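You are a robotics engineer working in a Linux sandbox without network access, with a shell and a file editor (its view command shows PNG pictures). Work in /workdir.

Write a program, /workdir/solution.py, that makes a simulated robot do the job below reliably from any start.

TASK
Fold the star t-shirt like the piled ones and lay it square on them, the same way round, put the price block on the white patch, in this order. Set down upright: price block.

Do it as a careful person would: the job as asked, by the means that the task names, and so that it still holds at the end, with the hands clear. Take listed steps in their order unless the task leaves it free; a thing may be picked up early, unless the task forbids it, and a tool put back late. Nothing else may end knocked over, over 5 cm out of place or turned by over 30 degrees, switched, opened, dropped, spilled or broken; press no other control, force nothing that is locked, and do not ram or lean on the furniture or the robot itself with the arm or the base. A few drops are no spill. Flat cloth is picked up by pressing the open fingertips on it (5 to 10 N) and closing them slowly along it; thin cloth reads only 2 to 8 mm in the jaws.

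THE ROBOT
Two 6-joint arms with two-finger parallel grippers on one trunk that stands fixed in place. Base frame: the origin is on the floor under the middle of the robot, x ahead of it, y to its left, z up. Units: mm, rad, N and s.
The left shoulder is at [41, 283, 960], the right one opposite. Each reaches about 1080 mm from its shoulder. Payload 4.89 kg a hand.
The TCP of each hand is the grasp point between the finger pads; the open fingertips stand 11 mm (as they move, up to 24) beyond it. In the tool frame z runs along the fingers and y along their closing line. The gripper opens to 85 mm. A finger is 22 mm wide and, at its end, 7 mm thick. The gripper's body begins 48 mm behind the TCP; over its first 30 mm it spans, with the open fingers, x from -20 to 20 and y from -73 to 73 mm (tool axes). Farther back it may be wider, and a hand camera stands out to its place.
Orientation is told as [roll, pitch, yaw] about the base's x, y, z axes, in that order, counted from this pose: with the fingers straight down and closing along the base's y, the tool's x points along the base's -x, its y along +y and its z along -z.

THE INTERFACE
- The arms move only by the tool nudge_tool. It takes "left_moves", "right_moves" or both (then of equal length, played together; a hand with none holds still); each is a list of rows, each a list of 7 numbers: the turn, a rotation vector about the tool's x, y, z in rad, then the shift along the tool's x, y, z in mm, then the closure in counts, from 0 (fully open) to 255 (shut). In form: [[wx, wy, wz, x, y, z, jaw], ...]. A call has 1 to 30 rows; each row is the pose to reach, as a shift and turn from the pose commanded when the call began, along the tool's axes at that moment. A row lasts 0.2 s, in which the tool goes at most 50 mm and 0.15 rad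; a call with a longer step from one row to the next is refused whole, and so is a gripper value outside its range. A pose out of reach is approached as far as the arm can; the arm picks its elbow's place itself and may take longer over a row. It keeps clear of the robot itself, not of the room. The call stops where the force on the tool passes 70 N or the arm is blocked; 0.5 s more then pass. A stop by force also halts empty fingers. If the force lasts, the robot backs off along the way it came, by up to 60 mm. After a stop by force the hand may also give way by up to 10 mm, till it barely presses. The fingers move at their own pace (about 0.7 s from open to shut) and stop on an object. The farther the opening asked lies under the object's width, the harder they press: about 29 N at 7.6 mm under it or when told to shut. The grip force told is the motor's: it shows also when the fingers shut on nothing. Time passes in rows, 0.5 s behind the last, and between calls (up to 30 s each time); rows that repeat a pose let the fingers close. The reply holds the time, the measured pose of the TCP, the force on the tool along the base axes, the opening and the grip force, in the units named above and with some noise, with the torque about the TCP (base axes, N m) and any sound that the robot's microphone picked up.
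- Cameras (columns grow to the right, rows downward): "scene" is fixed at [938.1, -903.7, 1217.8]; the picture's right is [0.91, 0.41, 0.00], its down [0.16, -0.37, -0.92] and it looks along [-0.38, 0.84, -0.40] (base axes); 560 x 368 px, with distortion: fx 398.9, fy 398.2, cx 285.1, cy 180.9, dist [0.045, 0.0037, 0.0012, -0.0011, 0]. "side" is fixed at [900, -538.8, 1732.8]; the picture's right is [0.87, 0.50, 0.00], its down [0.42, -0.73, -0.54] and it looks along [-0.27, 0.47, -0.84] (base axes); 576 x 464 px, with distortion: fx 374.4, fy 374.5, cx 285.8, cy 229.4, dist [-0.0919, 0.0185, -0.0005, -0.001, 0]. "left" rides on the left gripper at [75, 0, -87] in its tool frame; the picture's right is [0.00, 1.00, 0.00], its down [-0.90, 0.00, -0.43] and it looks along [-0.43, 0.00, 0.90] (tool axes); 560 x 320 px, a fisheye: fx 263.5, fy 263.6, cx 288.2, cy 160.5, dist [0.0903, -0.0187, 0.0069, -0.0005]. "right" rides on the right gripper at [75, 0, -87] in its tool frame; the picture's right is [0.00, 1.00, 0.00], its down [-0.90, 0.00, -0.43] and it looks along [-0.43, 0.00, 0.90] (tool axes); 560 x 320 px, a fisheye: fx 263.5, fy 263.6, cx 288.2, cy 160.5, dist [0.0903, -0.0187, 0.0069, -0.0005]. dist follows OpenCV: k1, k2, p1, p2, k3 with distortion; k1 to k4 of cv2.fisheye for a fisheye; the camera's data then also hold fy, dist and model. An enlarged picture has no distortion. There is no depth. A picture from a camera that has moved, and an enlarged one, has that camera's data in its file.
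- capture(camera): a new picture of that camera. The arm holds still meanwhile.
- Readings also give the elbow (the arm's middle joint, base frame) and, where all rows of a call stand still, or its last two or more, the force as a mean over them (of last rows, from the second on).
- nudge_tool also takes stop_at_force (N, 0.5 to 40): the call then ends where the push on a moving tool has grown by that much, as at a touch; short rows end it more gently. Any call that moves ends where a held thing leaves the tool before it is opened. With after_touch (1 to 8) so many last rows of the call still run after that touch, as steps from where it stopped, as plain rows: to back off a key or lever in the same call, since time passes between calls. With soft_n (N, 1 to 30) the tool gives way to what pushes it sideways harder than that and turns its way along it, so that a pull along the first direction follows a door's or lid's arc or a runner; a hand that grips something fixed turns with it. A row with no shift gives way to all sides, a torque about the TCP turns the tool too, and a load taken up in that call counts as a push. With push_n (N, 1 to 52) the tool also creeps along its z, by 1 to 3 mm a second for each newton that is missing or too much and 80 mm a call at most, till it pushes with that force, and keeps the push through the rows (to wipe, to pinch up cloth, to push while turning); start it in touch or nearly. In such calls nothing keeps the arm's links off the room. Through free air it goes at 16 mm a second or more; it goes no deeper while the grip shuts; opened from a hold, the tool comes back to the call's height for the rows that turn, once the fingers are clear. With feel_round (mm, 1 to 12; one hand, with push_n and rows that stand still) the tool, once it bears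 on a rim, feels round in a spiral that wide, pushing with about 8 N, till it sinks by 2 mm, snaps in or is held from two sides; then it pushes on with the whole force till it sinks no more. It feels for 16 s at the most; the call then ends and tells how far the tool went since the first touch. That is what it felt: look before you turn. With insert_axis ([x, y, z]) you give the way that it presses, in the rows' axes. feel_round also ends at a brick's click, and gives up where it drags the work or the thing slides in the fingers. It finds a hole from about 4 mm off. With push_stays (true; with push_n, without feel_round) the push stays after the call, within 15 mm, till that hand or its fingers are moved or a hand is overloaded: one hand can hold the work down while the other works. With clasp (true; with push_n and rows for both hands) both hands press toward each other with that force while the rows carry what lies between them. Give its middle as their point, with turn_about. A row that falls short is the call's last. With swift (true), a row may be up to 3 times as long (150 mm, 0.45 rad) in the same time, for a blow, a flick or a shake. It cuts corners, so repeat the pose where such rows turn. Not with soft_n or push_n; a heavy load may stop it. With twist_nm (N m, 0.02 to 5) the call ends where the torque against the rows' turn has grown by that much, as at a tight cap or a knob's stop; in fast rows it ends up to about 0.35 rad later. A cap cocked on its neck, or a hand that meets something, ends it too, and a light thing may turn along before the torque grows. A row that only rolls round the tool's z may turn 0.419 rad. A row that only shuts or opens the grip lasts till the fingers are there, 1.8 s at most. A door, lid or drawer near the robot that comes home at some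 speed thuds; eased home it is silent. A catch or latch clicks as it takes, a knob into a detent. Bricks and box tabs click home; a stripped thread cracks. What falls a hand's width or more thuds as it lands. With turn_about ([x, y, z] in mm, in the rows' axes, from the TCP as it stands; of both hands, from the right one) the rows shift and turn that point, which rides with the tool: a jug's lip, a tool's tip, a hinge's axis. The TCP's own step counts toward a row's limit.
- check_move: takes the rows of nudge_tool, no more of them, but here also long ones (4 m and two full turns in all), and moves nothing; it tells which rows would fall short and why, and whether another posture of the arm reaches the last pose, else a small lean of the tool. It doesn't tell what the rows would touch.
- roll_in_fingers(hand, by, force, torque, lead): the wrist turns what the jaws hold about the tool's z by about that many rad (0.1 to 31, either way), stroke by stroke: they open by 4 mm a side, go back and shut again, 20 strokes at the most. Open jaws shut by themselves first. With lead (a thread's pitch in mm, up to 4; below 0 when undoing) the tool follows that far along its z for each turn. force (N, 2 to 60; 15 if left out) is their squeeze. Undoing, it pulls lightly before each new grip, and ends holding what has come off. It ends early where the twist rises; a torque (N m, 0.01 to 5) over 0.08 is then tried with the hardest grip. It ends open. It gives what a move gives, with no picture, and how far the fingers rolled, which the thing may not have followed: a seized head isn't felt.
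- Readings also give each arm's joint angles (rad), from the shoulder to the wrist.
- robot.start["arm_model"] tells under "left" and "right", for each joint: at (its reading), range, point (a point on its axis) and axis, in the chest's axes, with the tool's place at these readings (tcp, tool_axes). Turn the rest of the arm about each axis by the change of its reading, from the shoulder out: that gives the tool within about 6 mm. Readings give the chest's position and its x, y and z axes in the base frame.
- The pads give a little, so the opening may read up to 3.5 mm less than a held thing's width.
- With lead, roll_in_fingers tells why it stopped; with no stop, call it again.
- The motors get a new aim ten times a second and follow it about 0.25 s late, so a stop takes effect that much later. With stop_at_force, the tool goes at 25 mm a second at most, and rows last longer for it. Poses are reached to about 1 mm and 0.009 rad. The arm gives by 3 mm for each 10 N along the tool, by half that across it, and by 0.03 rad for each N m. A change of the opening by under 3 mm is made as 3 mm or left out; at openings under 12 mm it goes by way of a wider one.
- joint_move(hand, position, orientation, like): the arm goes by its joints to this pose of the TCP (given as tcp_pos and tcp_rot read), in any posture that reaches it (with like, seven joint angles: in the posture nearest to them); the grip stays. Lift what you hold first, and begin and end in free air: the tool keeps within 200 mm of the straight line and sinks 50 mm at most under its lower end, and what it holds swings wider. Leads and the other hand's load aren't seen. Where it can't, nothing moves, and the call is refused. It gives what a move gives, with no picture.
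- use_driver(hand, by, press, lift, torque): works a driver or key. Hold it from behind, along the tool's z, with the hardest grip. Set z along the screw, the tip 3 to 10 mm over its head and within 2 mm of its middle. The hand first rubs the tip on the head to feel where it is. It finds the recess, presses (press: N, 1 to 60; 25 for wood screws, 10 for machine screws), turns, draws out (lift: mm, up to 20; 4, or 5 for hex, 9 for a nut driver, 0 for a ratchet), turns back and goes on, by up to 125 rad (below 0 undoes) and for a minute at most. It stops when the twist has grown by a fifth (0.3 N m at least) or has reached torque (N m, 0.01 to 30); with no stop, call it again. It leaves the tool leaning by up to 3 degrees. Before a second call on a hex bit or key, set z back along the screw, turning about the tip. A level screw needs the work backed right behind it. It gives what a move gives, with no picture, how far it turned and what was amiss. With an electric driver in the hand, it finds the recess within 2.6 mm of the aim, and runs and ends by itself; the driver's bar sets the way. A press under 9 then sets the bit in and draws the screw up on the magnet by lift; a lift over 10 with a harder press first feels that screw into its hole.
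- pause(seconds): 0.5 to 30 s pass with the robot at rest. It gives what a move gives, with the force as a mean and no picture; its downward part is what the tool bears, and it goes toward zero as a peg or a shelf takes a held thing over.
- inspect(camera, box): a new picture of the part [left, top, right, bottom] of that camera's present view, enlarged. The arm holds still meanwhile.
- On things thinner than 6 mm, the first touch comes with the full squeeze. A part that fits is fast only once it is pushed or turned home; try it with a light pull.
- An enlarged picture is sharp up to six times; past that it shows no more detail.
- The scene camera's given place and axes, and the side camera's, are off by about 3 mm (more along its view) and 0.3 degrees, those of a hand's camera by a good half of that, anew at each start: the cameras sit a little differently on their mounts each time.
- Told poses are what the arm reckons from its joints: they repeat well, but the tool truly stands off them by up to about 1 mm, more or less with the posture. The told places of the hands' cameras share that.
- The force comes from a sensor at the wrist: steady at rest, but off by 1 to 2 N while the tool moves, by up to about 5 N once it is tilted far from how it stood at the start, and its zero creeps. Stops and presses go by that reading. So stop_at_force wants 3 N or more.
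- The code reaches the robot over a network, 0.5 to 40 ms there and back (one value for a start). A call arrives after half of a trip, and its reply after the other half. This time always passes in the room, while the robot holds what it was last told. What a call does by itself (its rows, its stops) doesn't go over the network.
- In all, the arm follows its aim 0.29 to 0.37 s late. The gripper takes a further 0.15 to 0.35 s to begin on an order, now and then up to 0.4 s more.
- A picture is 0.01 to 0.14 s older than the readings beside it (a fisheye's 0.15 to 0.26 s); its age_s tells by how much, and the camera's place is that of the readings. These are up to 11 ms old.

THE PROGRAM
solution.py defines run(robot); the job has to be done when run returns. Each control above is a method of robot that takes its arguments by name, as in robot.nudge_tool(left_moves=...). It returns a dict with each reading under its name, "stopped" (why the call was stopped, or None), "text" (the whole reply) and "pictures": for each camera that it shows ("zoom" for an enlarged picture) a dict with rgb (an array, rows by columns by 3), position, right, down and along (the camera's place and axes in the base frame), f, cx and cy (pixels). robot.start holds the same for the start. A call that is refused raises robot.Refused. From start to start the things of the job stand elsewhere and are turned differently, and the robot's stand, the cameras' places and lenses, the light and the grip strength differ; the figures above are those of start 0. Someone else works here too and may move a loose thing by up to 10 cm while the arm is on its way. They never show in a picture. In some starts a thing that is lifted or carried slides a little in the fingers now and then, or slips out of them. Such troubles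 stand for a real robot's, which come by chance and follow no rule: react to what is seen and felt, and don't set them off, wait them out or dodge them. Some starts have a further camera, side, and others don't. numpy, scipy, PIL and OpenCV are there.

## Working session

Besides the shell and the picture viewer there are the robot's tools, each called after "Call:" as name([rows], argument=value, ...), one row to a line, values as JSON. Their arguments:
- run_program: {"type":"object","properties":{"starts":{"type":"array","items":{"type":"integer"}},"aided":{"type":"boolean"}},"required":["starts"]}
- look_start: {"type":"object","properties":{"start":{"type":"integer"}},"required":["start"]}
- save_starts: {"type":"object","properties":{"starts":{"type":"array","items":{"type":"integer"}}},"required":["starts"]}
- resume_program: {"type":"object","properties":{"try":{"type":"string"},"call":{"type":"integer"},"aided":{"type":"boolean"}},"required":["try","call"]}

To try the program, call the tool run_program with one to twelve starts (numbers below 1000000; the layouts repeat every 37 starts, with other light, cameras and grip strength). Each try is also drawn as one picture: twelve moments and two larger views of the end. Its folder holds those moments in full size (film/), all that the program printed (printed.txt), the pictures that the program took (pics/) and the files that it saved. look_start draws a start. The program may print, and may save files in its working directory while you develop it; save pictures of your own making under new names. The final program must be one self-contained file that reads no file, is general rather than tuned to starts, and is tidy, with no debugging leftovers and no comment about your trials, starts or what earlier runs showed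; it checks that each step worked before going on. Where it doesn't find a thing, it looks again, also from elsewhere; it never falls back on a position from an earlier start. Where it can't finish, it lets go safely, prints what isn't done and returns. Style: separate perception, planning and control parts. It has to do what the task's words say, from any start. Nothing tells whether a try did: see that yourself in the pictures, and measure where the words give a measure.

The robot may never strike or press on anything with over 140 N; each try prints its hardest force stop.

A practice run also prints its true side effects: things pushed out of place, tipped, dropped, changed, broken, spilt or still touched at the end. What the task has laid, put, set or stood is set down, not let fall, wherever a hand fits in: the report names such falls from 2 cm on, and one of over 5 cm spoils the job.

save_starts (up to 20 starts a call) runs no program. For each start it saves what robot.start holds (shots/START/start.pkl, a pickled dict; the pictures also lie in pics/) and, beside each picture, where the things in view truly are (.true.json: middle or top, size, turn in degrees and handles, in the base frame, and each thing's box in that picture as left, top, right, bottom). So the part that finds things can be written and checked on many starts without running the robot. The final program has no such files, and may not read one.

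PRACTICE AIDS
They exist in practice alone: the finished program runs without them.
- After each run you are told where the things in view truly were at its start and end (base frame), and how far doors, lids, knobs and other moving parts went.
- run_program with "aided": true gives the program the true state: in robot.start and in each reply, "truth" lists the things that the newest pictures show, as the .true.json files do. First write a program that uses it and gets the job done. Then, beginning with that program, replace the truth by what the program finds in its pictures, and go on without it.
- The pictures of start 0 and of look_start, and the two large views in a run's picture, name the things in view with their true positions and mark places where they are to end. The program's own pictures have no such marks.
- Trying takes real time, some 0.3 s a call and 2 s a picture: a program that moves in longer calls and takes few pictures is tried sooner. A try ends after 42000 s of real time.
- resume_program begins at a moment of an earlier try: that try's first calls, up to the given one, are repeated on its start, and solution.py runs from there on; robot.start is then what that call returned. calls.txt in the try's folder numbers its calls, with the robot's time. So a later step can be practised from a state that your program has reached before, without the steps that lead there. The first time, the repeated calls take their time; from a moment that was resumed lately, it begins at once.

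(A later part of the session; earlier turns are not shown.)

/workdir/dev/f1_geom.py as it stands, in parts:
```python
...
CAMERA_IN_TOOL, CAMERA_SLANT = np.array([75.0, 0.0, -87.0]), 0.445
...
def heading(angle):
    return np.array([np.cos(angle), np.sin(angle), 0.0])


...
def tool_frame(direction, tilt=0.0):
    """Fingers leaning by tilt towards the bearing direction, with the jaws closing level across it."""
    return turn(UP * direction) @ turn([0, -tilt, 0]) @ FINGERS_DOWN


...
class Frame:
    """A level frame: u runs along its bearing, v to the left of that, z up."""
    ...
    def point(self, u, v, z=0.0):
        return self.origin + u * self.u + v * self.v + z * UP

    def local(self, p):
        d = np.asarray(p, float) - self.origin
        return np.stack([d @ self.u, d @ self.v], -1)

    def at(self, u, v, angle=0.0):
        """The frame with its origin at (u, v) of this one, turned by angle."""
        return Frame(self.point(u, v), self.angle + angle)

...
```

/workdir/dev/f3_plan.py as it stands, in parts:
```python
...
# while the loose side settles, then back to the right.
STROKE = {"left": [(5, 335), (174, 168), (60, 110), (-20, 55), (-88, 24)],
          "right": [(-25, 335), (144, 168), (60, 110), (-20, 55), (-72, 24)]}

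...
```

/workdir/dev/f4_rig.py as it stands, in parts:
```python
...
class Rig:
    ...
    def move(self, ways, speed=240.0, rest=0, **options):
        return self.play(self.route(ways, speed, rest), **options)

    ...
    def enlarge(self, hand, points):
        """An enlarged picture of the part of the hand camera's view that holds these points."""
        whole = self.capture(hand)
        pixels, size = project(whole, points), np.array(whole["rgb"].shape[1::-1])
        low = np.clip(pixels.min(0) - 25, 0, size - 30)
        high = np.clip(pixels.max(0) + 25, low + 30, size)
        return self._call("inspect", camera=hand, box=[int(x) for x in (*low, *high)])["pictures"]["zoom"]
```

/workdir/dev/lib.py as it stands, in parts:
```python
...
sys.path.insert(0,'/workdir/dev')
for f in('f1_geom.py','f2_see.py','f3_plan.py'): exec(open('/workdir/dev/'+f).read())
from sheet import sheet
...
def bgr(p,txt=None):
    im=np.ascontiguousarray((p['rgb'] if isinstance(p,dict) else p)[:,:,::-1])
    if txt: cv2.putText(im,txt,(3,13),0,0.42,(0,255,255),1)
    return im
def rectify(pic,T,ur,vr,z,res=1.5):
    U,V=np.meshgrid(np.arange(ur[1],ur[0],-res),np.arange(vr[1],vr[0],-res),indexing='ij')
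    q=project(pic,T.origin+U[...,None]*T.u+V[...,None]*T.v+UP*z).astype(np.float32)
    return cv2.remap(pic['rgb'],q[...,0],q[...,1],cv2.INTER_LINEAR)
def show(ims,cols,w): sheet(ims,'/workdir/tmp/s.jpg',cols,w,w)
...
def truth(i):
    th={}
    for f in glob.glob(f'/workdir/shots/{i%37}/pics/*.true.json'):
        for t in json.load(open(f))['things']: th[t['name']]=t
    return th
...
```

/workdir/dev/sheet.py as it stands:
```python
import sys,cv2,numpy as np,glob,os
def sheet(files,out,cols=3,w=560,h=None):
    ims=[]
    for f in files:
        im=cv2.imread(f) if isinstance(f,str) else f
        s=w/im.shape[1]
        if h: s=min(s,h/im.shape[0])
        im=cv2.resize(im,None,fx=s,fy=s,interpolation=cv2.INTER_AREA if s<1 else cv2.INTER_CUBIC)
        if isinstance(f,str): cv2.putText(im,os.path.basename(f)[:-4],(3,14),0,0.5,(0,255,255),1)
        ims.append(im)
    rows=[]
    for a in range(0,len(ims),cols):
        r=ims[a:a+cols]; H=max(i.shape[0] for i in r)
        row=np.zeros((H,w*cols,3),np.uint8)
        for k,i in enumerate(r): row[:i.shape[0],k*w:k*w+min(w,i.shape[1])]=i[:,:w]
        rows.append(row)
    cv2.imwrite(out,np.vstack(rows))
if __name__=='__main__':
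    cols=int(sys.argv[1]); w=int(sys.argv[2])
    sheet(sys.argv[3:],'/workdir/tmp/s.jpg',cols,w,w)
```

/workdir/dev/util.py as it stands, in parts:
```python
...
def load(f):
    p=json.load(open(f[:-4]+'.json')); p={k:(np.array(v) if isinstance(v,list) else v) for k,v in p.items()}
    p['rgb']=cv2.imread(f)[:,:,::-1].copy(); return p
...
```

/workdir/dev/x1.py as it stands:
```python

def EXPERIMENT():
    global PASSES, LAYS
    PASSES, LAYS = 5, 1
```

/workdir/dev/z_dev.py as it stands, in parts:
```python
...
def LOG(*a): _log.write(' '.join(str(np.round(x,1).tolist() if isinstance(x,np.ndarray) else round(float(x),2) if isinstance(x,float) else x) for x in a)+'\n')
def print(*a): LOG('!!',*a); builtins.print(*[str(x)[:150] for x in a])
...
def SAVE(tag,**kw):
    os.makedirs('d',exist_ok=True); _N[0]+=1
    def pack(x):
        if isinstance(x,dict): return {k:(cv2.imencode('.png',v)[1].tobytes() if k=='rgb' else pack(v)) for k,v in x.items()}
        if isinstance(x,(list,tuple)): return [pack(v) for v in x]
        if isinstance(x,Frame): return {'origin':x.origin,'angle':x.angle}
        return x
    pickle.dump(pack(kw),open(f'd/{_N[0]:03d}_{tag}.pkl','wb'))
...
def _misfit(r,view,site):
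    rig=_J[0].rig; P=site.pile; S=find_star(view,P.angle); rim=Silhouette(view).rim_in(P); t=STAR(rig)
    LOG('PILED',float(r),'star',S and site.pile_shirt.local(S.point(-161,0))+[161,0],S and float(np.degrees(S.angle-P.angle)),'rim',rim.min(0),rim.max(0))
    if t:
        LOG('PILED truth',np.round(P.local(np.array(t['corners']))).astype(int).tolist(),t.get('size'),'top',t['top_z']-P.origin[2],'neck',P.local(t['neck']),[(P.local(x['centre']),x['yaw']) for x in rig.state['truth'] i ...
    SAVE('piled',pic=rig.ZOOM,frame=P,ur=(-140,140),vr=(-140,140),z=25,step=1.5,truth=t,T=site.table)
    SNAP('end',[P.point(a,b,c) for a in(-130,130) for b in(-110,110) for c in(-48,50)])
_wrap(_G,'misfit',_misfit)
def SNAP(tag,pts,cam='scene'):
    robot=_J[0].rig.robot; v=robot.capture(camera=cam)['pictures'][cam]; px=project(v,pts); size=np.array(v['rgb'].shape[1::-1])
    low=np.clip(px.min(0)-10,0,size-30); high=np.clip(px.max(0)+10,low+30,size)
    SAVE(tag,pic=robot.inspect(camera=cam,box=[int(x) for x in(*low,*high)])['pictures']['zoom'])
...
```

```bash
cd /workdir; python3 - <<'E'
import sys; sys.path.insert(0,'dev')
from lib import *
ims=[]
for i in(8,12,32,18):
    st=pickle.load(open(f'shots/{i}/start.pkl','rb')); th=truth(i); pa=th['white patch']; B=Frame(pa['top'],np.radians(pa['yaw']+90)); A=np.pi/4 if abs(B.angle)>0.5 else 0
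    T=Frame([*pa['top'][:2],740],A).at(-55,0)
    print(i,list(st['pictures']),{k:T.local(v.get('centre',v.get('top'))).round().tolist() for k,v in th.items()},T.local([60,420,0]).round(),T.local([60,-420,0]).round())
    pic=st['pictures']['side' if 'side' in st['pictures'] else 'scene']
    im=rectify(pic,T,(-150,800),(-500,1000),0,2.4).copy()
    px=lambda u,v:(int((1000-v)/2.4),int((800-u)/2.4))
    for b,c in(([60,420,0],(255,0,0)),([60,-420,0],(0,255,0))): cv2.circle(im,px(*T.local(b)),int(1070/2.4),c,1)
    for u in range(0,800,100):
        for v in range(-400,1000,100): cv2.circle(im,px(u,v),1+(v==0),(255,255,0),-1)
    ims.append(bgr(im,str(i)))
show(ims,2,625)
E
```

```text
8 ['scene', 'right', 'left', 'side'] {'blue star t-shirt': [194.0, 636.0], 'price block': [168.0, -257.0], 'white patch': [55.0, 0.0], 'white tub': [187.0, 634.0], 'folded blue t-shirt': [237.0, 1.0], 'black stall board': [192.0, 1.0]} [-251.  452.] [-845. -142.]
12 ['scene', 'right', 'left', 'side'] {'blue star t-shirt': [179.0, 627.0], 'price block': [149.0, -218.0], 'white patch': [55.0, 0.0]} [-545.  303.] [-545. -537.]
32 ['scene', 'right', 'left', 'side'] {'blue star t-shirt': [209.0, 646.0], 'price block': [145.0, -207.0], 'white patch': [55.0, 0.0], 'black stall board': [193.0, -1.0], 'folded blue t-shirt': [237.0, -1.0], 'white tub': [202.0, 646.0]} [-206.  491.] [-800. -103.]
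18 ['scene', 'right', 'left', 'side'] {'blue star t-shirt': [151.0, 667.0], 'price block': [103.0, -220.0], 'white patch': [55.0, 0.0]} [-646.  522.] [-646. -318.]
```

View /workdir/tmp/s.jpg

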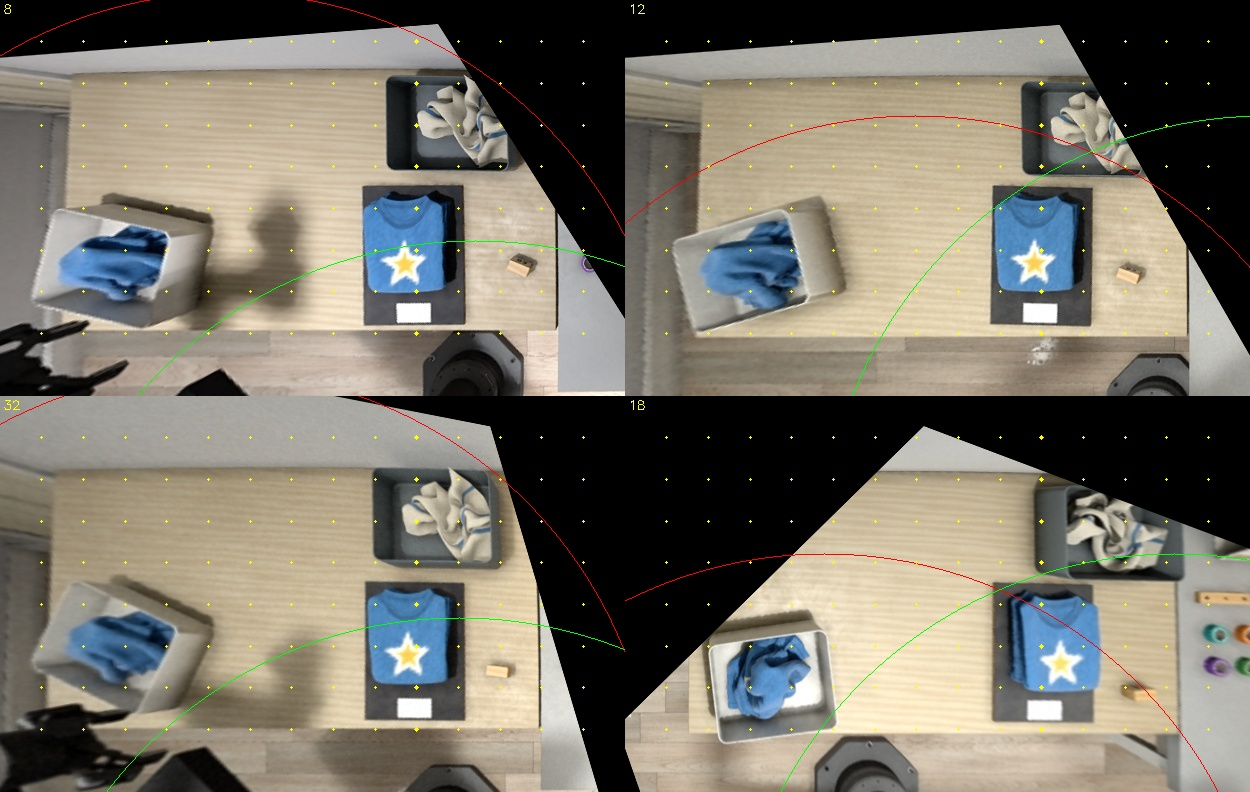

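```bash
cd /workdir/dev; python3 - <<'E'
s=open('f3_plan.py').read()
s=s.replace('"left": [(5, 335), (174, 168),','"left": [(-25, 335), (144, 168),').replace('"right": [(-25, 335), (144, 168),','"right": [(-40, 335), (129, 168),')
open('f3_plan.py','w').write(s)
s=open('z_dev.py').read()
s=s.replace("""    SNAP('end',[P.point(a,b,c) for a in(-130,130) for b in(-110,110) for c in(-48,50)])
""","""    box=[P.point(a,b,c) for a in(-125,125) for b in(-105,105) for c in(-45,45)]
    SNAP('end',box)
    if SIDES:
        for tag,d in(('near',0),('right',1.35)):
            rot=tool_frame(P.angle+d,0.75); cam=P.point(0,0,160)-330*heading(P.angle+d)
            try: rig.move({'right':[(cam-rot@CAMERA_IN_TOOL,rot,85)]},rest=1); SAVE(tag,pic=rig.enlarge('right',box))
            except Trouble as e: LOG('side view',e)
SIDES=True
""")
s=s.replace("'neck',P.local(t['neck']),[(P.local(x['centre']),x['yaw']) for x in rig.state['truth'] if 'folded' in x['name']][:0])","'neck',P.local(t['neck']),'own',np.round(P.local(np.array(t['own_corners']))).astype(int).tolist(),'pile',[(np.round(P.local(x['centre'])).tolist(),round(x['yaw']+90-np.degrees(P.angle))) for x in rig.state['truth'] if 'folded' in x['name']])")
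open('z_dev.py','w').write(s)
E
./build.sh f1_geom.py f2_see.py f3_plan.py f4_rig.py f5_job.py z_dev.py x1.py; python3 -c "print([l+37*91 for l in (0,2,3,4,5,6,7,9,10,11,13,15)])"
```

```text
built
[3367, 3369, 3370, 3371, 3372, 3373, 3374, 3376, 3377, 3378, 3380, 3382]
```

Call:
run_program(starts=[3367,3369,3370,3371,3372,3373,3374,3376,3377,3378,3380,3382], aided=true)

```text
start 3367: the program ran to its end; ended at 436 s after 221 calls; force stops 0; side effects: none; picture: runs/021_start3367/film.png
truly, at the start (base frame, mm): blue star t-shirt middle [835.0, 458.0, 778.0], its own corners (two of the hem, then the upper outer ends) [[775.0, 491.0, 746.0], [824.0, 464.0, 745.0], [816.0, 362.0, 745.0], [822.0, 558.0, 749.0]], the middle of its top edge [912.0, 412.0, 745.0], 21% lying open; price block middle [723.0, -442.0, 755.0], turned 123.0 degrees; white patch top [652.0, -204.0, 748.0], turned -90.0 degrees; white tub middle [828.0, 458.0, 780.0], turned -118.0 degrees; folded blue t-shirt middle [825.0, -209.0, 779.0], turned -89.0 degrees; black stall board middle [790.0, -204.0, 744.0], turned -90.0 degrees; folded blue t-shirt middle [835.0, -205.0, 758.0], turned -91.0 degrees
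truly, at the end (base frame, mm): blue star t-shirt middle [774.0, 74.0, 775.0], its own corners (two of the hem, then the upper outer ends) [[815.0, 78.0, 741.0], [808.0, 28.0, 742.0], [751.0, 100.0, 800.0], [733.0, 51.0, 746.0]], the middle of its top edge [722.0, 123.0, 763.0], 15% lying open; price block middle [723.0, -442.0, 755.0], turned 123.0 degrees; white patch top [652.0, -204.0, 748.0], turned -90.0 degrees; folded blue t-shirt middle [825.0, -209.0, 779.0], turned -89.0 degrees; black stall board middle [790.0, -204.0, 744.0], turned -90.0 degrees; folded blue t-shirt middle [835.0, -205.0, 758.0], turned -91.0 degrees; white tub middle [827.0, 457.0, 780.0], turned -118.0 degrees
The shirt is taken up anew: a move ended early: stopped in row 5 (left hand): the held thing left the tool; the commanded pose is now the measured one
The shirt is taken up anew: the hands did not hold opposite corners.
The shirt is taken up anew: the hands did not hold opposite corners.
The shirt is taken up anew: the star is not to be seen.
The shirt is taken up anew: the hem corner was in the right hand.
Not done: folding the shirt, as it did not come out right.
Not done: placing the price block, which comes after the shirt.

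start 3369: the program ran to its end; ended at 316 s after 166 calls; force stops 0; side effects: none; picture: runs/021_start3369/film.png
truly, at the start (base frame, mm): blue star t-shirt middle [855.0, 419.0, 778.0], its own corners (two of the hem, then the upper outer ends) [[791.0, 395.0, 746.0], [843.0, 414.0, 745.0], [914.0, 341.0, 745.0], [771.0, 475.0, 749.0]], the middle of its top edge [940.0, 446.0, 745.0], 21% lying open; price block middle [712.0, -428.0, 755.0], turned 123.0 degrees; white patch top [654.0, -197.0, 748.0], turned -92.0 degrees; black stall board middle [792.0, -203.0, 744.0], turned -92.0 degrees; folded blue t-shirt middle [826.0, -209.0, 779.0], turned -91.0 degrees; folded blue t-shirt middle [836.0, -207.0, 758.0], turned -94.0 degrees
truly, at the end (base frame, mm): blue star t-shirt middle [765.0, 84.0, 772.0], its own corners (two of the hem, then the upper outer ends) [[694.0, 33.0, 744.0], [725.0, 90.0, 772.0], [838.0, 94.0, 799.0], [754.0, 108.0, 741.0]], the middle of its top edge [822.0, 117.0, 743.0], 17% lying open; price block middle [712.0, -428.0, 755.0], turned 123.0 degrees; white patch top [654.0, -197.0, 748.0], turned -92.0 degrees; folded blue t-shirt middle [826.0, -209.0, 779.0], turned -91.0 degrees; black stall board middle [792.0, -203.0, 744.0], turned -92.0 degrees; folded blue t-shirt middle [836.0, -207.0, 758.0], turned -94.0 degrees; white tub middle [849.0, 411.0, 780.0], turned -70.0 degrees
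The shirt is taken up anew: the hands did not hold opposite corners.
The shirt is taken up anew: the hands did not hold opposite corners.
The shirt is taken up anew: the hands did not hold opposite corners.
The shirt is taken up anew: the hands did not hold opposite corners.
The shirt is taken up anew: the hem corner was in the right hand.
Not done: folding the shirt, as it did not come out right.
Not done: placing the price block, which comes after the shirt.

start 3370: the program ran to its end; ended at 306 s after 160 calls; force stops 0; side effects: none; picture: runs/021_start3370/film.png
truly, at the start (base frame, mm): blue star t-shirt middle [885.0, 386.0, 778.0], its own corners (two of the hem, then the upper outer ends) [[817.0, 378.0, 746.0], [873.0, 384.0, 745.0], [924.0, 297.0, 745.0], [817.0, 461.0, 749.0]], the middle of its top edge [974.0, 392.0, 745.0], 20% lying open; price block middle [701.0, -462.0, 755.0], turned 96.0 degrees; white patch top [656.0, -275.0, 748.0], turned -88.0 degrees; white tub middle [879.0, 382.0, 780.0], turned -83.0 degrees; folded blue t-shirt middle [828.0, -273.0, 779.0], turned -86.0 degrees; black stall board middle [793.0, -270.0, 744.0], turned -88.0 degrees
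truly, at the end (base frame, mm): blue star t-shirt middle [768.0, -16.0, 772.0], its own corners (two of the hem, then the upper outer ends) [[746.0, 63.0, 744.0], [714.0, -44.0, 793.0], [836.0, -10.0, 741.0], [754.0, -63.0, 741.0]], the middle of its top edge [727.0, -1.0, 741.0], 14% lying open; price block middle [701.0, -462.0, 755.0], turned 96.0 degrees; white patch top [656.0, -275.0, 748.0], turned -88.0 degrees; folded blue t-shirt middle [828.0, -273.0, 779.0], turned -86.0 degrees; black stall board middle [793.0, -270.0, 744.0], turned -88.0 degrees; folded blue t-shirt middle [840.0, -267.0, 758.0], turned -89.0 degrees; white tub middle [880.0, 384.0, 780.0], turned -83.0 degrees
The shirt is taken up anew: a move ended early: stopped in row 7 (left hand): the arm was blocked; the commanded pose is now the measured one.
The shirt is taken up anew: the hands did not hold opposite corners.
The shirt is taken up anew: the hands did not hold opposite corners.
The shirt is taken up anew: the hands did not hold opposite corners.
The shirt is taken up anew: the hands did not hold opposite corners.
Not done: folding the shirt, as it did not come out right.
Not done: placing the price block, which comes after the shirt.

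start 3371: the program ran to its end; ended at 343 s after 177 calls; force stops 0; side effects: none; picture: runs/021_start3371/film.png
truly, at the start (base frame, mm): blue star t-shirt middle [850.0, 315.0, 778.0], its own corners (two of the hem, then the upper outer ends) [[789.0, 283.0, 746.0], [839.0, 309.0, 745.0], [919.0, 246.0, 745.0], [759.0, 360.0, 749.0]], the middle of its top edge [930.0, 353.0, 745.0], 20% lying open; price block middle [784.0, -497.0, 755.0], turned 84.0 degrees; white patch top [699.0, -272.0, 748.0], turned -89.0 degrees; white tub middle [846.0, 309.0, 780.0], turned -62.0 degrees
truly, at the end (base frame, mm): blue star t-shirt middle [818.0, 58.0, 767.0], its own corners (two of the hem, then the upper outer ends) [[753.0, 26.0, 759.0], [837.0, 24.0, 784.0], [899.0, 0.0, 744.0], [820.0, 130.0, 741.0]], the middle of its top edge [791.0, -30.0, 741.0], 20% lying open; price block middle [784.0, -497.0, 755.0], turned 84.0 degrees; white patch top [704.0, -269.0, 748.0], turned -88.0 degrees; white tub middle [847.0, 312.0, 780.0], turned -62.0 degrees; folded blue t-shirt middle [876.0, -269.0, 779.0], turned -87.0 degrees; black stall board middle [842.0, -264.0, 744.0], turned -88.0 degrees; folded blue t-shirt middle [887.0, -263.0, 758.0], turned -90.0 degrees
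The shirt is taken up anew: a move ended early: stopped in row 6 (left hand): the held thing left the tool; the commanded pose is now the measured one
The shirt is taken up anew: the hands did not hold opposite corners.
The shirt is taken up anew: the hem corner was in the right hand.
The shirt is taken up anew: a move ended early: stopped in row 7 (right hand): the arm was blocked; the commanded pose is now the measured one.
The shirt is taken up anew: a move ended early: stopped in row 7 (right hand): the arm was blocked; the commanded pose is now the measured one.
Not done: folding the shirt, as it did not come out right.
Not done: placing the price block, which comes after the shirt.

start 3372: the program ran to its end; ended at 480 s after 237 calls; force stops 0; side effects: none; picture: runs/021_start3372/film.png
truly, at the start (base frame, mm): blue star t-shirt middle [823.0, 370.0, 778.0], its own corners (two of the hem, then the upper outer ends) [[756.0, 386.0, 746.0], [811.0, 372.0, 745.0], [828.0, 272.0, 745.0], [785.0, 463.0, 749.0]], the middle of its top edge [908.0, 344.0, 745.0], 21% lying open; price block middle [764.0, -429.0, 755.0], turned 62.0 degrees; white patch top [705.0, -199.0, 748.0], turned -92.0 degrees; white tub middle [816.0, 368.0, 780.0], turned -104.0 degrees; black stall board middle [842.0, -204.0, 744.0], turned -92.0 degrees; folded blue t-shirt middle [877.0, -210.0, 779.0], turned -91.0 degrees; folded blue t-shirt middle [887.0, -207.0, 758.0], turned -93.0 degrees
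truly, at the end (base frame, mm): blue star t-shirt middle [804.0, 61.0, 772.0], its own corners (two of the hem, then the upper outer ends) [[771.0, 131.0, 762.0], [874.0, 97.0, 782.0], [883.0, 60.0, 753.0], [762.0, -2.0, 741.0]], the middle of its top edge [802.0, 119.0, 744.0], 16% lying open; price block middle [764.0, -429.0, 755.0], turned 62.0 degrees; white patch top [705.0, -199.0, 748.0], turned -92.0 degrees; white tub middle [817.0, 372.0, 780.0], turned -104.0 degrees; folded blue t-shirt middle [877.0, -210.0, 779.0], turned -91.0 degrees; black stall board middle [842.0, -204.0, 744.0], turned -92.0 degrees; folded blue t-shirt middle [887.0, -207.0, 758.0], turned -93.0 degrees
The shirt is taken up anew: a move ended early: a pose is out of reach.
The shirt is taken up anew: a move ended early: stopped in row 17 (right hand): the held thing left the tool; the commanded pose is now the measured o
The shirt is taken up anew: the star is not to be seen.
The shirt is taken up anew: the shirt does not lie flat.
The shirt is taken up anew: the hands did not hold opposite corners.
Not done: folding the shirt, as it did not come out right.
Not done: placing the price block, which comes after the shirt.
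The tub: the load slipped out of a hand.

start 3373: the program ran to its end; ended at 227 s after 131 calls; force stops 0; side effects: none; picture: runs/021_start3373/film.png
truly, at the start (base frame, mm): blue star t-shirt middle [768.0, 381.0, 778.0], its own corners (two of the hem, then the upper outer ends) [[699.0, 382.0, 746.0], [755.0, 381.0, 745.0], [795.0, 287.0, 745.0], [710.0, 464.0, 749.0]], the middle of its top edge [857.0, 375.0, 745.0], 21% lying open; price block middle [656.0, -409.0, 755.0], turned 91.0 degrees; white patch top [600.0, -208.0, 748.0], turned -92.0 degrees; folded blue t-shirt middle [772.0, -219.0, 779.0], turned -91.0 degrees; black stall board middle [737.0, -213.0, 744.0], turned -92.0 degrees; folded blue t-shirt middle [782.0, -217.0, 758.0], turned -94.0 degrees; white tub middle [762.0, 378.0, 780.0], turned -91.0 degrees
truly, at the end (base frame, mm): blue star t-shirt middle [779.0, -225.0, 805.0], its own corners (two of the hem, then the upper outer ends) [[870.0, -247.0, 791.0], [861.0, -292.0, 794.0], [813.0, -304.0, 805.0], [807.0, -224.0, 791.0]], the middle of its top edge [889.0, -212.0, 794.0], 30% lying open; price block middle [599.0, -210.0, 763.0], turned 88.0 degrees; white patch top [600.0, -208.0, 748.0], turned -92.0 degrees; folded blue t-shirt middle [772.0, -219.0, 779.0], turned -91.0 degrees; black stall board middle [737.0, -213.0, 744.0], turned -92.0 degrees; white tub middle [764.0, 378.0, 780.0], turned -91.0 degrees; folded blue t-shirt middle [782.0, -217.0, 758.0], turned -94.0 degrees

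start 3374: the program ran to its end; ended at 236 s after 131 calls; force stops 0; side effects: none; picture: runs/021_start3374/film.png
truly, at the start (base frame, mm): blue star t-shirt middle [743.0, 419.0, 778.0], its own corners (two of the hem, then the upper outer ends) [[674.0, 417.0, 746.0], [730.0, 418.0, 745.0], [774.0, 326.0, 745.0], [681.0, 499.0, 749.0]], the middle of its top edge [832.0, 417.0, 745.0], 21% lying open; price block middle [723.0, -346.0, 755.0], turned 93.0 degrees; white patch top [654.0, -139.0, 748.0], turned -89.0 degrees; white tub middle [737.0, 415.0, 780.0], turned -88.0 degrees; folded blue t-shirt middle [826.0, -140.0, 779.0], turned -88.0 degrees; black stall board middle [791.0, -136.0, 744.0], turned -89.0 degrees; folded blue t-shirt middle [837.0, -135.0, 758.0], turned -90.0 degrees
truly, at the end (base frame, mm): blue star t-shirt middle [817.0, -144.0, 802.0], its own corners (two of the hem, then the upper outer ends) [[936.0, -109.0, 791.0], [894.0, -185.0, 792.0], [843.0, -120.0, 801.0], [819.0, -153.0, 796.0]], the middle of its top edge [909.0, -126.0, 797.0], 30% lying open; price block middle [653.0, -142.0, 763.0], turned 91.0 degrees; white patch top [654.0, -139.0, 748.0], turned -89.0 degrees; white tub middle [738.0, 411.0, 780.0], turned -88.0 degrees; folded blue t-shirt middle [826.0, -140.0, 779.0], turned -88.0 degrees; black stall board middle [791.0, -136.0, 744.0], turned -89.0 degrees; folded blue t-shirt middle [837.0, -135.0, 758.0], turned -90.0 degrees

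start 3376: the program ran to its end; ended at 534 s after 283 calls; force stops 0; side effects: none; picture: runs/021_start3376/film.png
truly, at the start (base frame, mm): blue star t-shirt middle [674.0, 296.0, 778.0], its own corners (two of the hem, then the upper outer ends) [[607.0, 311.0, 746.0], [662.0, 299.0, 745.0], [681.0, 199.0, 745.0], [634.0, 389.0, 749.0]], the middle of its top edge [760.0, 273.0, 745.0], 21% lying open; price block middle [586.0, -537.0, 755.0], turned 58.0 degrees; white patch top [558.0, -324.0, 748.0], turned -92.0 degrees; white tub middle [667.0, 295.0, 780.0], turned -103.0 degrees; folded blue t-shirt middle [730.0, -335.0, 779.0], turned -91.0 degrees; black stall board middle [695.0, -329.0, 744.0], turned -92.0 degrees; folded blue t-shirt middle [740.0, -332.0, 758.0], turned -93.0 degrees
truly, at the end (base frame, mm): blue star t-shirt middle [726.0, -341.0, 804.0], its own corners (two of the hem, then the upper outer ends) [[832.0, -317.0, 791.0], [833.0, -391.0, 791.0], [767.0, -400.0, 795.0], [746.0, -334.0, 791.0]], the middle of its top edge [826.0, -329.0, 800.0], 30% lying open; price block middle [560.0, -329.0, 763.0], turned 87.0 degrees; white patch top [558.0, -324.0, 748.0], turned -92.0 degrees; white tub middle [665.0, 296.0, 780.0], turned -102.0 degrees; folded blue t-shirt middle [730.0, -335.0, 779.0], turned -91.0 degrees; black stall board middle [696.0, -329.0, 744.0], turned -92.0 degrees; folded blue t-shirt middle [740.0, -333.0, 758.0], turned -93.0 degrees
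The shirt is taken up anew: a move ended early: stopped in row 5 (left hand): the held thing left the tool; the commanded pose is now the measured one
The shirt is taken up anew: the hands did not hold opposite corners.
The shirt is taken up anew: the hands did not hold opposite corners.
The shirt is taken up anew: the star is not to be seen.

start 3377: the program ran to its end; ended at 229 s after 131 calls; force stops 0; side effects: none; picture: runs/021_start3377/film.png
truly, at the start (base frame, mm): blue star t-shirt middle [840.0, 475.0, 778.0], its own corners (two of the hem, then the upper outer ends) [[772.0, 480.0, 746.0], [827.0, 475.0, 745.0], [861.0, 379.0, 745.0], [788.0, 561.0, 749.0]], the middle of its top edge [928.0, 463.0, 745.0], 21% lying open; price block middle [631.0, -420.0, 755.0], turned 59.0 degrees; white patch top [609.0, -213.0, 748.0], turned -89.0 degrees; white tub middle [834.0, 472.0, 780.0], turned -94.0 degrees; folded blue t-shirt middle [782.0, -214.0, 779.0], turned -88.0 degrees; black stall board middle [747.0, -210.0, 744.0], turned -89.0 degrees; folded blue t-shirt middle [792.0, -209.0, 758.0], turned -90.0 degrees
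truly, at the end (base frame, mm): blue star t-shirt middle [786.0, -228.0, 802.0], its own corners (two of the hem, then the upper outer ends) [[879.0, -219.0, 791.0], [867.0, -312.0, 789.0], [826.0, -303.0, 803.0], [792.0, -181.0, 799.0]], the middle of its top edge [896.0, -209.0, 795.0], 31% lying open; price block middle [609.0, -217.0, 763.0], turned 91.0 degrees; white patch top [609.0, -213.0, 748.0], turned -89.0 degrees; folded blue t-shirt middle [782.0, -214.0, 779.0], turned -88.0 degrees; black stall board middle [747.0, -210.0, 744.0], turned -89.0 degrees; folded blue t-shirt middle [792.0, -209.0, 758.0], turned -90.0 degrees; white tub middle [835.0, 471.0, 780.0], turned -95.0 degrees

start 3378: the program ran to its end; ended at 242 s after 139 calls; force stops 0; side effects: none; picture: runs/021_start3378/film.png
truly, at the start (base frame, mm): blue star t-shirt middle [785.0, 418.0, 778.0], its own corners (two of the hem, then the upper outer ends) [[716.0, 420.0, 746.0], [772.0, 418.0, 745.0], [809.0, 323.0, 745.0], [730.0, 502.0, 749.0]], the middle of its top edge [874.0, 409.0, 745.0], 21% lying open; price block middle [631.0, -388.0, 755.0], turned 78.0 degrees; white patch top [562.0, -170.0, 748.0], turned -90.0 degrees; white tub middle [779.0, 415.0, 780.0], turned -92.0 degrees; folded blue t-shirt middle [734.0, -175.0, 779.0], turned -89.0 degrees
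truly, at the end (base frame, mm): blue star t-shirt middle [738.0, -178.0, 803.0], its own corners (two of the hem, then the upper outer ends) [[850.0, -146.0, 783.0], [825.0, -257.0, 791.0], [749.0, -171.0, 805.0], [755.0, -179.0, 798.0]], the middle of its top edge [834.0, -167.0, 797.0], 31% lying open; price block middle [561.0, -172.0, 763.0], turned 90.0 degrees; white patch top [562.0, -170.0, 748.0], turned -90.0 degrees; folded blue t-shirt middle [734.0, -175.0, 779.0], turned -89.0 degrees; black stall board middle [699.0, -170.0, 744.0], turned -90.0 degrees; folded blue t-shirt middle [744.0, -171.0, 758.0], turned -91.0 degrees; white tub middle [775.0, 415.0, 780.0], turned -92.0 degrees

start 3380: the program ran to its end; ended at 235 s after 134 calls; force stops 0; side effects: none; picture: runs/021_start3380/film.png
truly, at the start (base frame, mm): blue star t-shirt middle [830.0, 491.0, 778.0], its own corners (two of the hem, then the upper outer ends) [[764.0, 471.0, 746.0], [818.0, 487.0, 745.0], [884.0, 409.0, 745.0], [750.0, 553.0, 749.0]], the middle of its top edge [916.0, 512.0, 745.0], 21% lying open; price block middle [772.0, -360.0, 755.0], turned 99.0 degrees; white patch top [712.0, -170.0, 748.0], turned -90.0 degrees; white tub middle [825.0, 486.0, 780.0], turned -73.0 degrees; black stall board middle [849.0, -170.0, 744.0], turned -90.0 degrees; folded blue t-shirt middle [884.0, -175.0, 779.0], turned -89.0 degrees
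truly, at the end (base frame, mm): blue star t-shirt middle [886.0, -172.0, 805.0], its own corners (two of the hem, then the upper outer ends) [[1006.0, -114.0, 790.0], [971.0, -245.0, 793.0], [908.0, -229.0, 796.0], [915.0, -177.0, 797.0]], the middle of its top edge [980.0, -163.0, 796.0], 29% lying open; price block middle [712.0, -173.0, 763.0], turned 90.0 degrees; white patch top [712.0, -170.0, 748.0], turned -90.0 degrees; white tub middle [826.0, 484.0, 780.0], turned -74.0 degrees; folded blue t-shirt middle [884.0, -175.0, 779.0], turned -89.0 degrees; black stall board middle [849.0, -170.0, 744.0], turned -90.0 degrees; folded blue t-shirt middle [894.0, -171.0, 758.0], turned -91.0 degrees

start 3382: the program ran to its end; ended at 428 s after 210 calls; force stops 0; side effects: none; picture: runs/021_start3382/film.png
truly, at the start (base frame, mm): blue star t-shirt middle [879.0, 302.0, 778.0], its own corners (two of the hem, then the upper outer ends) [[810.0, 301.0, 746.0], [867.0, 302.0, 745.0], [909.0, 209.0, 745.0], [819.0, 383.0, 749.0]], the middle of its top edge [968.0, 299.0, 745.0], 21% lying open; price block middle [727.0, -496.0, 755.0], turned 114.0 degrees; white patch top [699.0, -240.0, 748.0], turned -91.0 degrees; folded blue t-shirt middle [871.0, -247.0, 779.0], turned -90.0 degrees; black stall board middle [836.0, -242.0, 744.0], turned -91.0 degrees; folded blue t-shirt middle [881.0, -244.0, 758.0], turned -92.0 degrees; white tub middle [873.0, 299.0, 780.0], turned -89.0 degrees
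truly, at the end (base frame, mm): blue star t-shirt middle [803.0, 93.0, 749.0], its own corners (two of the hem, then the upper outer ends) [[745.0, 305.0, 748.0], [882.0, 158.0, 754.0], [1021.0, 33.0, 752.0], [735.0, 16.0, 745.0]], the middle of its top edge [805.0, -68.0, 742.0], 57% lying open; price block middle [727.0, -496.0, 755.0], turned 114.0 degrees; white patch top [740.0, -217.0, 748.0], turned -94.0 degrees; black stall board middle [877.0, -226.0, 744.0], turned -94.0 degrees; folded blue t-shirt middle [910.0, -234.0, 779.0], turned -92.0 degrees; white tub middle [873.0, 298.0, 780.0], turned -89.0 degrees; folded blue t-shirt middle [921.0, -233.0, 758.0], turned -95.0 degrees
The shirt is taken up anew: a move ended early: a pose is out of reach.
The shirt is taken up anew: a move ended early: a pose is out of reach.
The shirt is taken up anew: the hem corner was in the right hand.
The shirt is taken up anew: the cloth is out of reach.
The shirt is taken up anew: the star is not to be seen.
Not done: folding the shirt, as it did not come out right.
Not done: placing the price block, which comes after the shirt.
```

```bash
cd /workdir/runs; for s in 3367 3369 3370 3371 3372 3376 3382; do echo "--- $s"; grep -v '^   t=' 021_start$s/log.txt | sed -n '/== pick_up/,/== return_tub/p' | grep -v 'seek the shirt\|^   truth\|== take_corners\|== lay_askew' | sed 's/The shirt is taken up anew: //; s/; the commanded pose.*//; s/^fit \([0-9.]*\).*/f\1/' | cut -c1-130 | tr '\n' '|' | sed 's/!! \([^|]*\)|/!! \1\n/g'; echo; done; grep -h -m2 TIP 021_start33{73,74,77,78,80}/log.txt
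```

```text
--- 3367
== pick_up|TIP 3 [-11.9, -19.4, -7.3] 256 [190.7, 91.7, 70.7, 242.7]|TIP 1 [12.2, -5.2, 3.7] 458 [292.7, 457.7, 440.7, 0.7]|f1.0|f0.75|== lay_flat|pinch True {'right': 0.0}|== double_up|seek the star [([747, -41, 742], -86.9), '']|flat hem -436.57 [array([-213.,  143.]), array([-213.        , -120.08703628])]|pinch True {'left': 0.0, 'right': 0.0}|tilts {'left': 0.0, 'right': 0.0}|== lay_on_pile|seek the pile [([821, -211, 790], 1.8), [214.0, 178.0], ([938, -206, 790], 1.8)]|seek the star [([771, 30, 742], -92.4), '']|half waist [-4.6, -221.6] top 3.32 end -8.35 b -163.35 201.79|pinch True {'left': 0.3, 'right': 0.0}|tilts {'left': 0.3, 'right': 0.25}|!! a move ended early: stopped in row 5 (left hand): the held thing left the tool
TIP 3 [-39.1, -10.4, -9.3] 310 [208.7, 10.7, 68.7, 292.7]|TIP 2 [6.4, 13.4, -3.3] 406 [244.7, 408.7, 398.7, 1.7]|f0.55|f0.63|!! the hands did not hold opposite corners.
TIP 2 [9.3, 7.9, -6.3] 416 [245.7, 405.7, 399.7, 0.7]|TIP 0 [18.7, -9.7, 4.7] 450 [454.7, 291.7, -1.3, 405.7]|f0.85|f0.46|!! the hands did not hold opposite corners.
TIP 2 [6.9, 0.9, 2.7] 431 [13.7, 201.7, 432.7, 243.7]|TIP 0 [13.6, -0.0, 10.7] 454 [464.7, 294.7, 12.7, 431.7]|f0.96|f0.6|== lay_flat|pinch True {'right': 0.1}|== double_up|!! the star is not to be seen.
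== pick_up|pinch True {'left': 0.0}|TIP 0 [24.3, 9.1, 0.7] 451 [450.7, 285.7, -10.3, 429.7]|TIP 2 [2.0, -13.8, 7.7] 431 [-0.3, 189.7, 433.7, 285.7]|f0.44|f0.98|!! the hem corner was in the right hand.
!! Not done: folding the shirt, as it did not come out right.
!! Not done: placing the price block, which comes after the shirt.
== withdraw|== return_tub|
--- 3369
== pick_up|TIP 3 [-8.5, -37.9, -4.8] 269 [177.2, 86.2, 175.2, 253.2]|TIP 1 [5.1, 18.3, 10.2] 464 [301.2, 472.2, 460.2, 18.2]|f0.79|f0.69|!! the hands did not hold opposite corners.
TIP 3 [27.4, 6.8, 9.2] 425 [228.2, 11.2, 262.2, 427.2]|TIP 2 [-3.6, 10.3, -3.8] 396 [248.2, 416.2, 390.2, 4.2]|f0.63|f0.58|!! the hands did not hold opposite corners.
TIP 3 [1.0, -9.7, -3.8] 415 [408.2, 246.2, -4.8, 402.2]|TIP 2 [17.1, 5.3, -0.8] 413 [240.2, 412.2, 405.2, 7.2]|f0.66|f0.61|!! the hands did not hold opposite corners.
TIP 0 [7.4, 0.1, 4.2] 427 [430.2, 271.2, 1.2, 392.2]|TIP 2 [22.3, 3.7, 7.2] 440 [12.2, 217.2, 445.2, 280.2]|f0.49|f0.79|!! the hands did not hold opposite corners.
TIP 0 [5.2, 4.6, 4.2] 448 [446.2, 281.2, 14.2, 400.2]|TIP 2 [23.6, -8.5, 4.2] 440 [15.2, 216.2, 442.2, 296.2]|f0.53|f0.97|!! the hem corner was in the right hand.
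!! Not done: folding the shirt, as it did not come out right.
!! Not done: placing the price block, which comes after the shirt.
== withdraw|== return_tub|
--- 3370
== pick_up|TIP 3 [-6.9, -39.0, -6.8] 271 [187.2, 91.2, 184.2, 251.2]|TIP 2 [18.2, -1.8, -4.8] 478 [312.2, 478.2, 469.2, 18.2]|!! a move ended early: stopped in row 7 (left hand): the arm was blocked
TIP 1 [2.8, 4.1, 2.2] 481 [311.2, 480.2, 469.2, 18.2]|TIP 3 [-100.7, -33.3, 23.2] 405 [225.2, 3.2, 274.2, 425.2]|f0.46|f0.56|!! the hands did not hold opposite corners.
TIP 3 [24.0, -20.8, 1.2] 428 [223.2, 3.2, 279.2, 423.2]|TIP 1 [16.7, -8.1, 4.2] 426 [289.2, 426.2, 341.2, 16.2]|f0.82|f0.46|!! the hands did not hold opposite corners.
TIP 3 [8.6, 9.0, -7.8] 423 [221.2, -2.8, 250.2, 414.2]|TIP 2 [63.5, 17.9, -12.8] 434 [264.2, 432.2, 413.2, -2.8]|f0.45|f0.6|!! the hands did not hold opposite corners.
TIP 3 [1.8, -10.3, 2.2] 408 [194.2, -3.8, -21.8, 404.2]|TIP 1 [22.6, -12.5, 0.2] 456 [287.2, 454.2, 430.2, 13.2]|f0.83|f0.69|!! the hands did not hold opposite corners.
!! Not done: folding the shirt, as it did not come out right.
!! Not done: placing the price block, which comes after the shirt.
== withdraw|== return_tub|
--- 3371
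== pick_up|TIP 3 [-12.7, -10.5, -5.4] 278 [181.6, 86.6, 182.6, 268.6]|TIP 1 [5.5, -2.9, 5.6] 459 [288.6, 463.6, 443.6, 4.6]|f1.0|f0.78|== lay_flat|pinch True {'right': 0.0}|== double_up|seek the star [([784, -87, 742], -90.7), '']|flat hem -429.18 [array([-213.        ,  136.61353345]), array([-213.        , -108.47041343])]|pinch True {'left': 0.05, 'right': 0.0}|   check left hand would fall short: row 8 (row 8: the arm would meet the other arm; short by 30.0 mm and 0.087 rad; another postu|   check left hand would fall short: row 8 (row 8: the arm would meet the other arm; short by 29.0 mm and 0.087 rad; another postu|   check left hand would fall short: row 8 (row 8: the arm would meet the other arm; short by 31.0 mm and 0.087 rad; another postu|tilts {'left': 0.32, 'right': 0.2}|== lay_on_pile|seek the pile [([868, -273, 789], 3.4), [215.0, 179.0], ([985, -263, 789], 3.4)]|seek the star [([816, -34, 742], -93.9), '']|half waist [-7.1, -218.9] top 12.46 end 1.27 b -170.73 211.09|pinch True {'left': 0.3, 'right': 0.0}|tilts {'left': 0.32, 'right': 0.25}|!! a move ended early: stopped in row 6 (left hand): the held thing left the tool
TIP 3 [-43.7, 7.0, -9.4] 321 [221.6, -2.4, 45.6, 304.6]|TIP 2 [0.6, 12.9, 0.6] 405 [236.6, 405.6, 398.6, 9.6]|f0.53|f0.65|!! the hands did not hold opposite corners.
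TIP 1 [6.9, 5.4, 5.6] 396 [229.6, 387.6, 384.6, 12.6]|TIP 3 [0.1, -7.7, 5.6] 465 [259.6, 11.6, 299.6, 463.6]|f0.5|f0.99|!! the hem corner was in the right hand.
== pick_up|pinch True {'left': 0.55}|TIP 3 [44.6, -57.8, -0.4] 481 [253.6, 70.6, 378.6, 477.6]|!! a move ended early: stopped in row 7 (right hand): the arm was blocked
TIP 3 [42.0, -62.3, -3.4] 485 [254.6, 71.6, 378.6, 478.6]|!! a move ended early: stopped in row 7 (right hand): the arm was blocked
!! Not done: folding the shirt, as it did not come out right.
!! Not done: placing the price block, which comes after the shirt.
== withdraw|== return_tub|
--- 3372
== pick_up|TIP 3 [-14.6, -15.7, -6.3] 262 [186.7, 93.7, 97.7, 247.7]|TIP 1 [11.1, -4.4, 11.7] 445 [301.7, 453.7, 443.7, 3.7]|f0.88|f0.78|== lay_flat|pinch True {'right': 0.2}|== double_up|seek the star [([777, 4, 742], -91.3), '']|flat hem -409.95 [array([-213.        ,  140.36600617]), array([-213.        , -109.91849042])]|pinch True {'left': 0.0, 'right': 0.0}|   check left hand would fall short: row 9 (row 9: the arm would meet the other arm; short by 35.0 mm and 0.087 rad; another postu|tilts {'left': 0.1, 'right': 0.0}|right_tcp_pos: [683.7, 89.9, 1013.3]|right_tcp_rot: [0.004, 0.002, -0.009]|right_wrist_force: [-0.2, -0.2, -0.3]|right|!! a move ended early: a pose is out of reach.
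TIP 2 [0.9, 13.6, -1.3] 400 [171.7, 363.7, 396.7, 89.7]|TIP 0 [3.5, 8.2, 15.7] 435 [449.7, 291.7, 7.7, 399.7]|f0.87|f0.47|== lay_flat|pinch True {'right': 0.3}|!! a move ended early: stopped in row 17 (right hand): the held thing left the tool
TIP 2 [19.8, 9.1, 6.7] 434 [12.7, 222.7, 436.7, 236.7]|TIP 0 [2.1, -2.7, 4.7] 439 [434.7, 279.7, 7.7, 383.7]|f1.0|f0.5|== lay_flat|pinch True {'right': 0.0}|== double_up|!! the star is not to be seen.
== pick_up|pinch True {'left': 0.0}|TIP 3 [-3.6, -3.0, 2.7] 442 [298.7, 47.7, 246.7, 444.7]|TIP 1 [16.7, -7.1, 3.7] 433 [264.7, 429.7, 420.7, 14.7]|f0.97|f0.75|== lay_flat|pinch True {'right': 0.05}|== double_up|seek the star [([808, -14, 742], -86.4), '']|!! the shirt does not lie flat.
== pick_up|pinch True {'left': 0.0}|TIP 3 [7.9, 15.6, 8.7] 452 [230.7, 26.7, 311.7, 446.7]|TIP 1 [4.2, -4.1, 2.7] 431 [279.7, 432.7, 355.7, 9.7]|f0.79|f0.42|!! the hands did not hold opposite corners.
!! Not done: folding the shirt, as it did not come out right.
!! Not done: placing the price block, which comes after the shirt.
== withdraw|== return_tub|
--- 3376
== pick_up|TIP 3 [-13.7, -27.0, -3.1] 253 [193.9, 98.9, 99.9, 242.9]|TIP 1 [8.4, -8.0, 6.9] 453 [293.9, 456.9, 444.9, 6.9]|f1.0|f0.71|== lay_flat|pinch True {'right': 0.0}|== double_up|seek the star [([658, -153, 741], -85.6), '']|flat hem -422.49 [array([-213.        ,  138.18741463]), array([-213.        , -122.85501102])]|pinch True {'left': 0.0, 'right': 0.0}|tilts {'left': 0.0, 'right': 0.0}|== lay_on_pile|seek the pile [([728, -334, 790], -0.1), [217.0, 180.0], ([844, -332, 790], -0.1)]|seek the star [([674, -87, 741], -92.4), '']|half waist [-4.0, -219.9] top 7.17 end -0.59 b -175.86 193.34|pinch True {'left': 0.3, 'right': 0.0}|tilts {'left': 0.3, 'right': 0.0}|!! a move ended early: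 stopped in row 5 (left hand): the held thing left the tool
TIP 3 [-36.1, 15.8, -10.1] 327 [232.9, 14.9, 54.9, 307.9]|TIP 2 [-1.1, 13.2, -3.1] 398 [230.9, 387.9, 386.9, 2.9]|f0.61|f0.64|!! the hands did not hold opposite corners.
TIP 2 [-0.9, 6.9, -3.1] 399 [218.9, 387.9, 386.9, 5.9]|TIP 0 [9.0, 2.1, 7.9] 445 [449.9, 282.9, 2.9, 403.9]|f0.72|f0.5|!! the hands did not hold opposite corners.
TIP 2 [12.4, 7.1, 5.9] 431 [14.9, 215.9, 427.9, 280.9]|TIP 0 [15.1, -7.5, 5.9] 446 [447.9, 282.9, 15.9, 391.9]|f0.91|f0.47|== lay_flat|pinch True {'right': 0.0}|== double_up|!! the star is not to be seen.
== pick_up|pinch True {'left': 0.0}|TIP 3 [15.6, 6.9, -7.1] 463 [293.9, 13.9, 288.9, 454.9]|TIP 1 [22.7, -6.3, 4.9] 454 [278.9, 454.9, 436.9, -2.1]|f0.96|f0.78|== lay_flat|pinch True {'right': 0.0}|== double_up|seek the star [([671, -156, 741], -81.7), '']|flat hem -430.28 [array([-213.,  143.]), array([-213.        , -118.99705972])]|pinch True {'left': 0.0, 'right': 0.0}|tilts {'left': 0.0, 'right': 0.0}|== lay_on_pile|seek the pile [([728, -334, 790], -0.1), [216.0, 180.0], ([845, -333, 790], -0.1)]|seek the star [([684, -94, 741], -91.3), '']|half waist [-4.0, -221.1] top 2.98 end -0.51 b -179.94 204.89|pinch True {'left': 0.3, 'right': 0.0}|tilts {'left': 0.3, 'right': 0.0}|   check left hand would fall short: row 13, 14, 15, 16, 17, 18, 19 (row 13: the arm would meet the other arm; short by 10.0 mm an|tilts {'left': 0.5, 'right': 0.3}|PILED 16.67 star [-3.8, -9.8] 4.61 rim [-110.9, -106.7] [111.5, 100.0]|PILED truth [[-104, 52], [-81, -111], [118, -78], [107, 94]] None top 43.07 neck [97.8, 5.7] own [[104, 18], [105, -56], [39, -65]|seek the pile 16.67|== return_tub|
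--- 3382
== pick_up|TIP 3 [-11.9, -7.7, -3.7] 268 [181.3, 86.3, 89.3, 258.3]|TIP 1 [9.9, -7.3, 2.3] 450 [284.3, 448.3, 432.3, 5.3]|f1.0|f0.63|== lay_flat|pinch True {'right': 0.0}|== double_up|seek the star [([807, -70, 742], -84.9), '']|flat hem -432.92 [array([-213.        ,  136.97641224]), array([-213.        , -113.01498165])]|pinch True {'left': 0.0, 'right': 0.0}|tilts {'left': 0.1, 'right': 0.0}|== lay_on_pile|seek the pile [([866, -247, 789], 0.7), [216.0, 180.0], ([983, -243, 789], 0.7)]|seek the star [([817, -3, 742], -92.6), '']|half waist [-3.8, -217.9] top 6.74 end -9.23 b -165.4 201.38|pinch True {'left': 0.3, 'right': 0.0}|tilts {'left': 0.3, 'right': 0.3}|tilts {'left': 0.97, 'right': 0.3}|right_tcp_pos: [953.8, -335.6, 940.0]|right_tcp_rot: [0.288, -0.115, 0.166]|right_wrist_force: [-1.1, -0.6, -0.3]|right_|!! a move ended early: a pose is out of reach.
right_tcp_pos: [953.0, -340.5, 956.3]|right_tcp_rot: [0.288, -0.117, 0.166]|right_wrist_force: [-1.1, 0.0, -0.6]|right_m|!! a move ended early: a pose is out of reach.
== pick_up|pinch True {'right': 0.0}|TIP 2 [-64.4, -23.0, -22.7] 288 [100.3, 163.3, 263.3, 155.3]|TIP 0 [0.5, 4.1, 5.3] 444 [447.3, 281.3, 3.3, 430.3]|f0.64|f0.81|!! the hem corner was in the right hand.
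== pick_up|pinch True {'left': 0.5}|TIP 2 [12.7, 25.3, -4.7] 473 [-9.7, 294.3, 465.3, 288.3]|TIP 0 [6.4, -4.6, 1.3] 426 [423.3, 260.3, 8.3, 369.3]|f0.88|f0.46|== lay_flat|!! the cloth is out of reach.
TIP 2 [15.2, 8.8, 0.3] 433 [10.3, 223.3, 430.3, 285.3]|TIP 0 [-0.2, -4.6, 2.3] 432 [428.3, 276.3, 2.3, 373.3]|f0.96|f0.5|== lay_flat|pinch True {'right': 0.0}|== double_up|!! the star is not to be seen.
!! Not done: folding the shirt, as it did not come out right.
!! Not done: placing the price block, which comes after the shirt.
== withdraw|== return_tub|
TIP 3 [-9.2, -18.0, -6.3] 260 [193.7, 92.7, 77.7, 247.7]
TIP 1 [11.2, -2.4, 0.7] 453 [290.7, 450.7, 442.7, 9.7]
TIP 3 [-9.9, -11.2, -6.0] 270 [184.0, 69.0, 80.0, 256.0]
TIP 1 [4.7, -14.4, 3.0] 453 [290.0, 453.0, 438.0, 3.0]
TIP 3 [-15.2, -19.0, -3.8] 255 [193.2, 87.2, 64.2, 246.2]
TIP 1 [19.7, -7.6, 2.2] 456 [276.2, 456.2, 441.2, 6.2]
TIP 3 [-17.4, -18.1, -9.1] 250 [184.9, 94.9, 171.9, 236.9]
TIP 1 [15.1, -8.6, -1.1] 453 [285.9, 448.9, 432.9, 0.9]
TIP 3 [-4.7, -11.2, -5.8] 270 [187.2, 94.2, 104.2, 252.2]
TIP 1 [4.4, -3.1, 2.2] 457 [286.2, 456.2, 432.2, 3.2]
```

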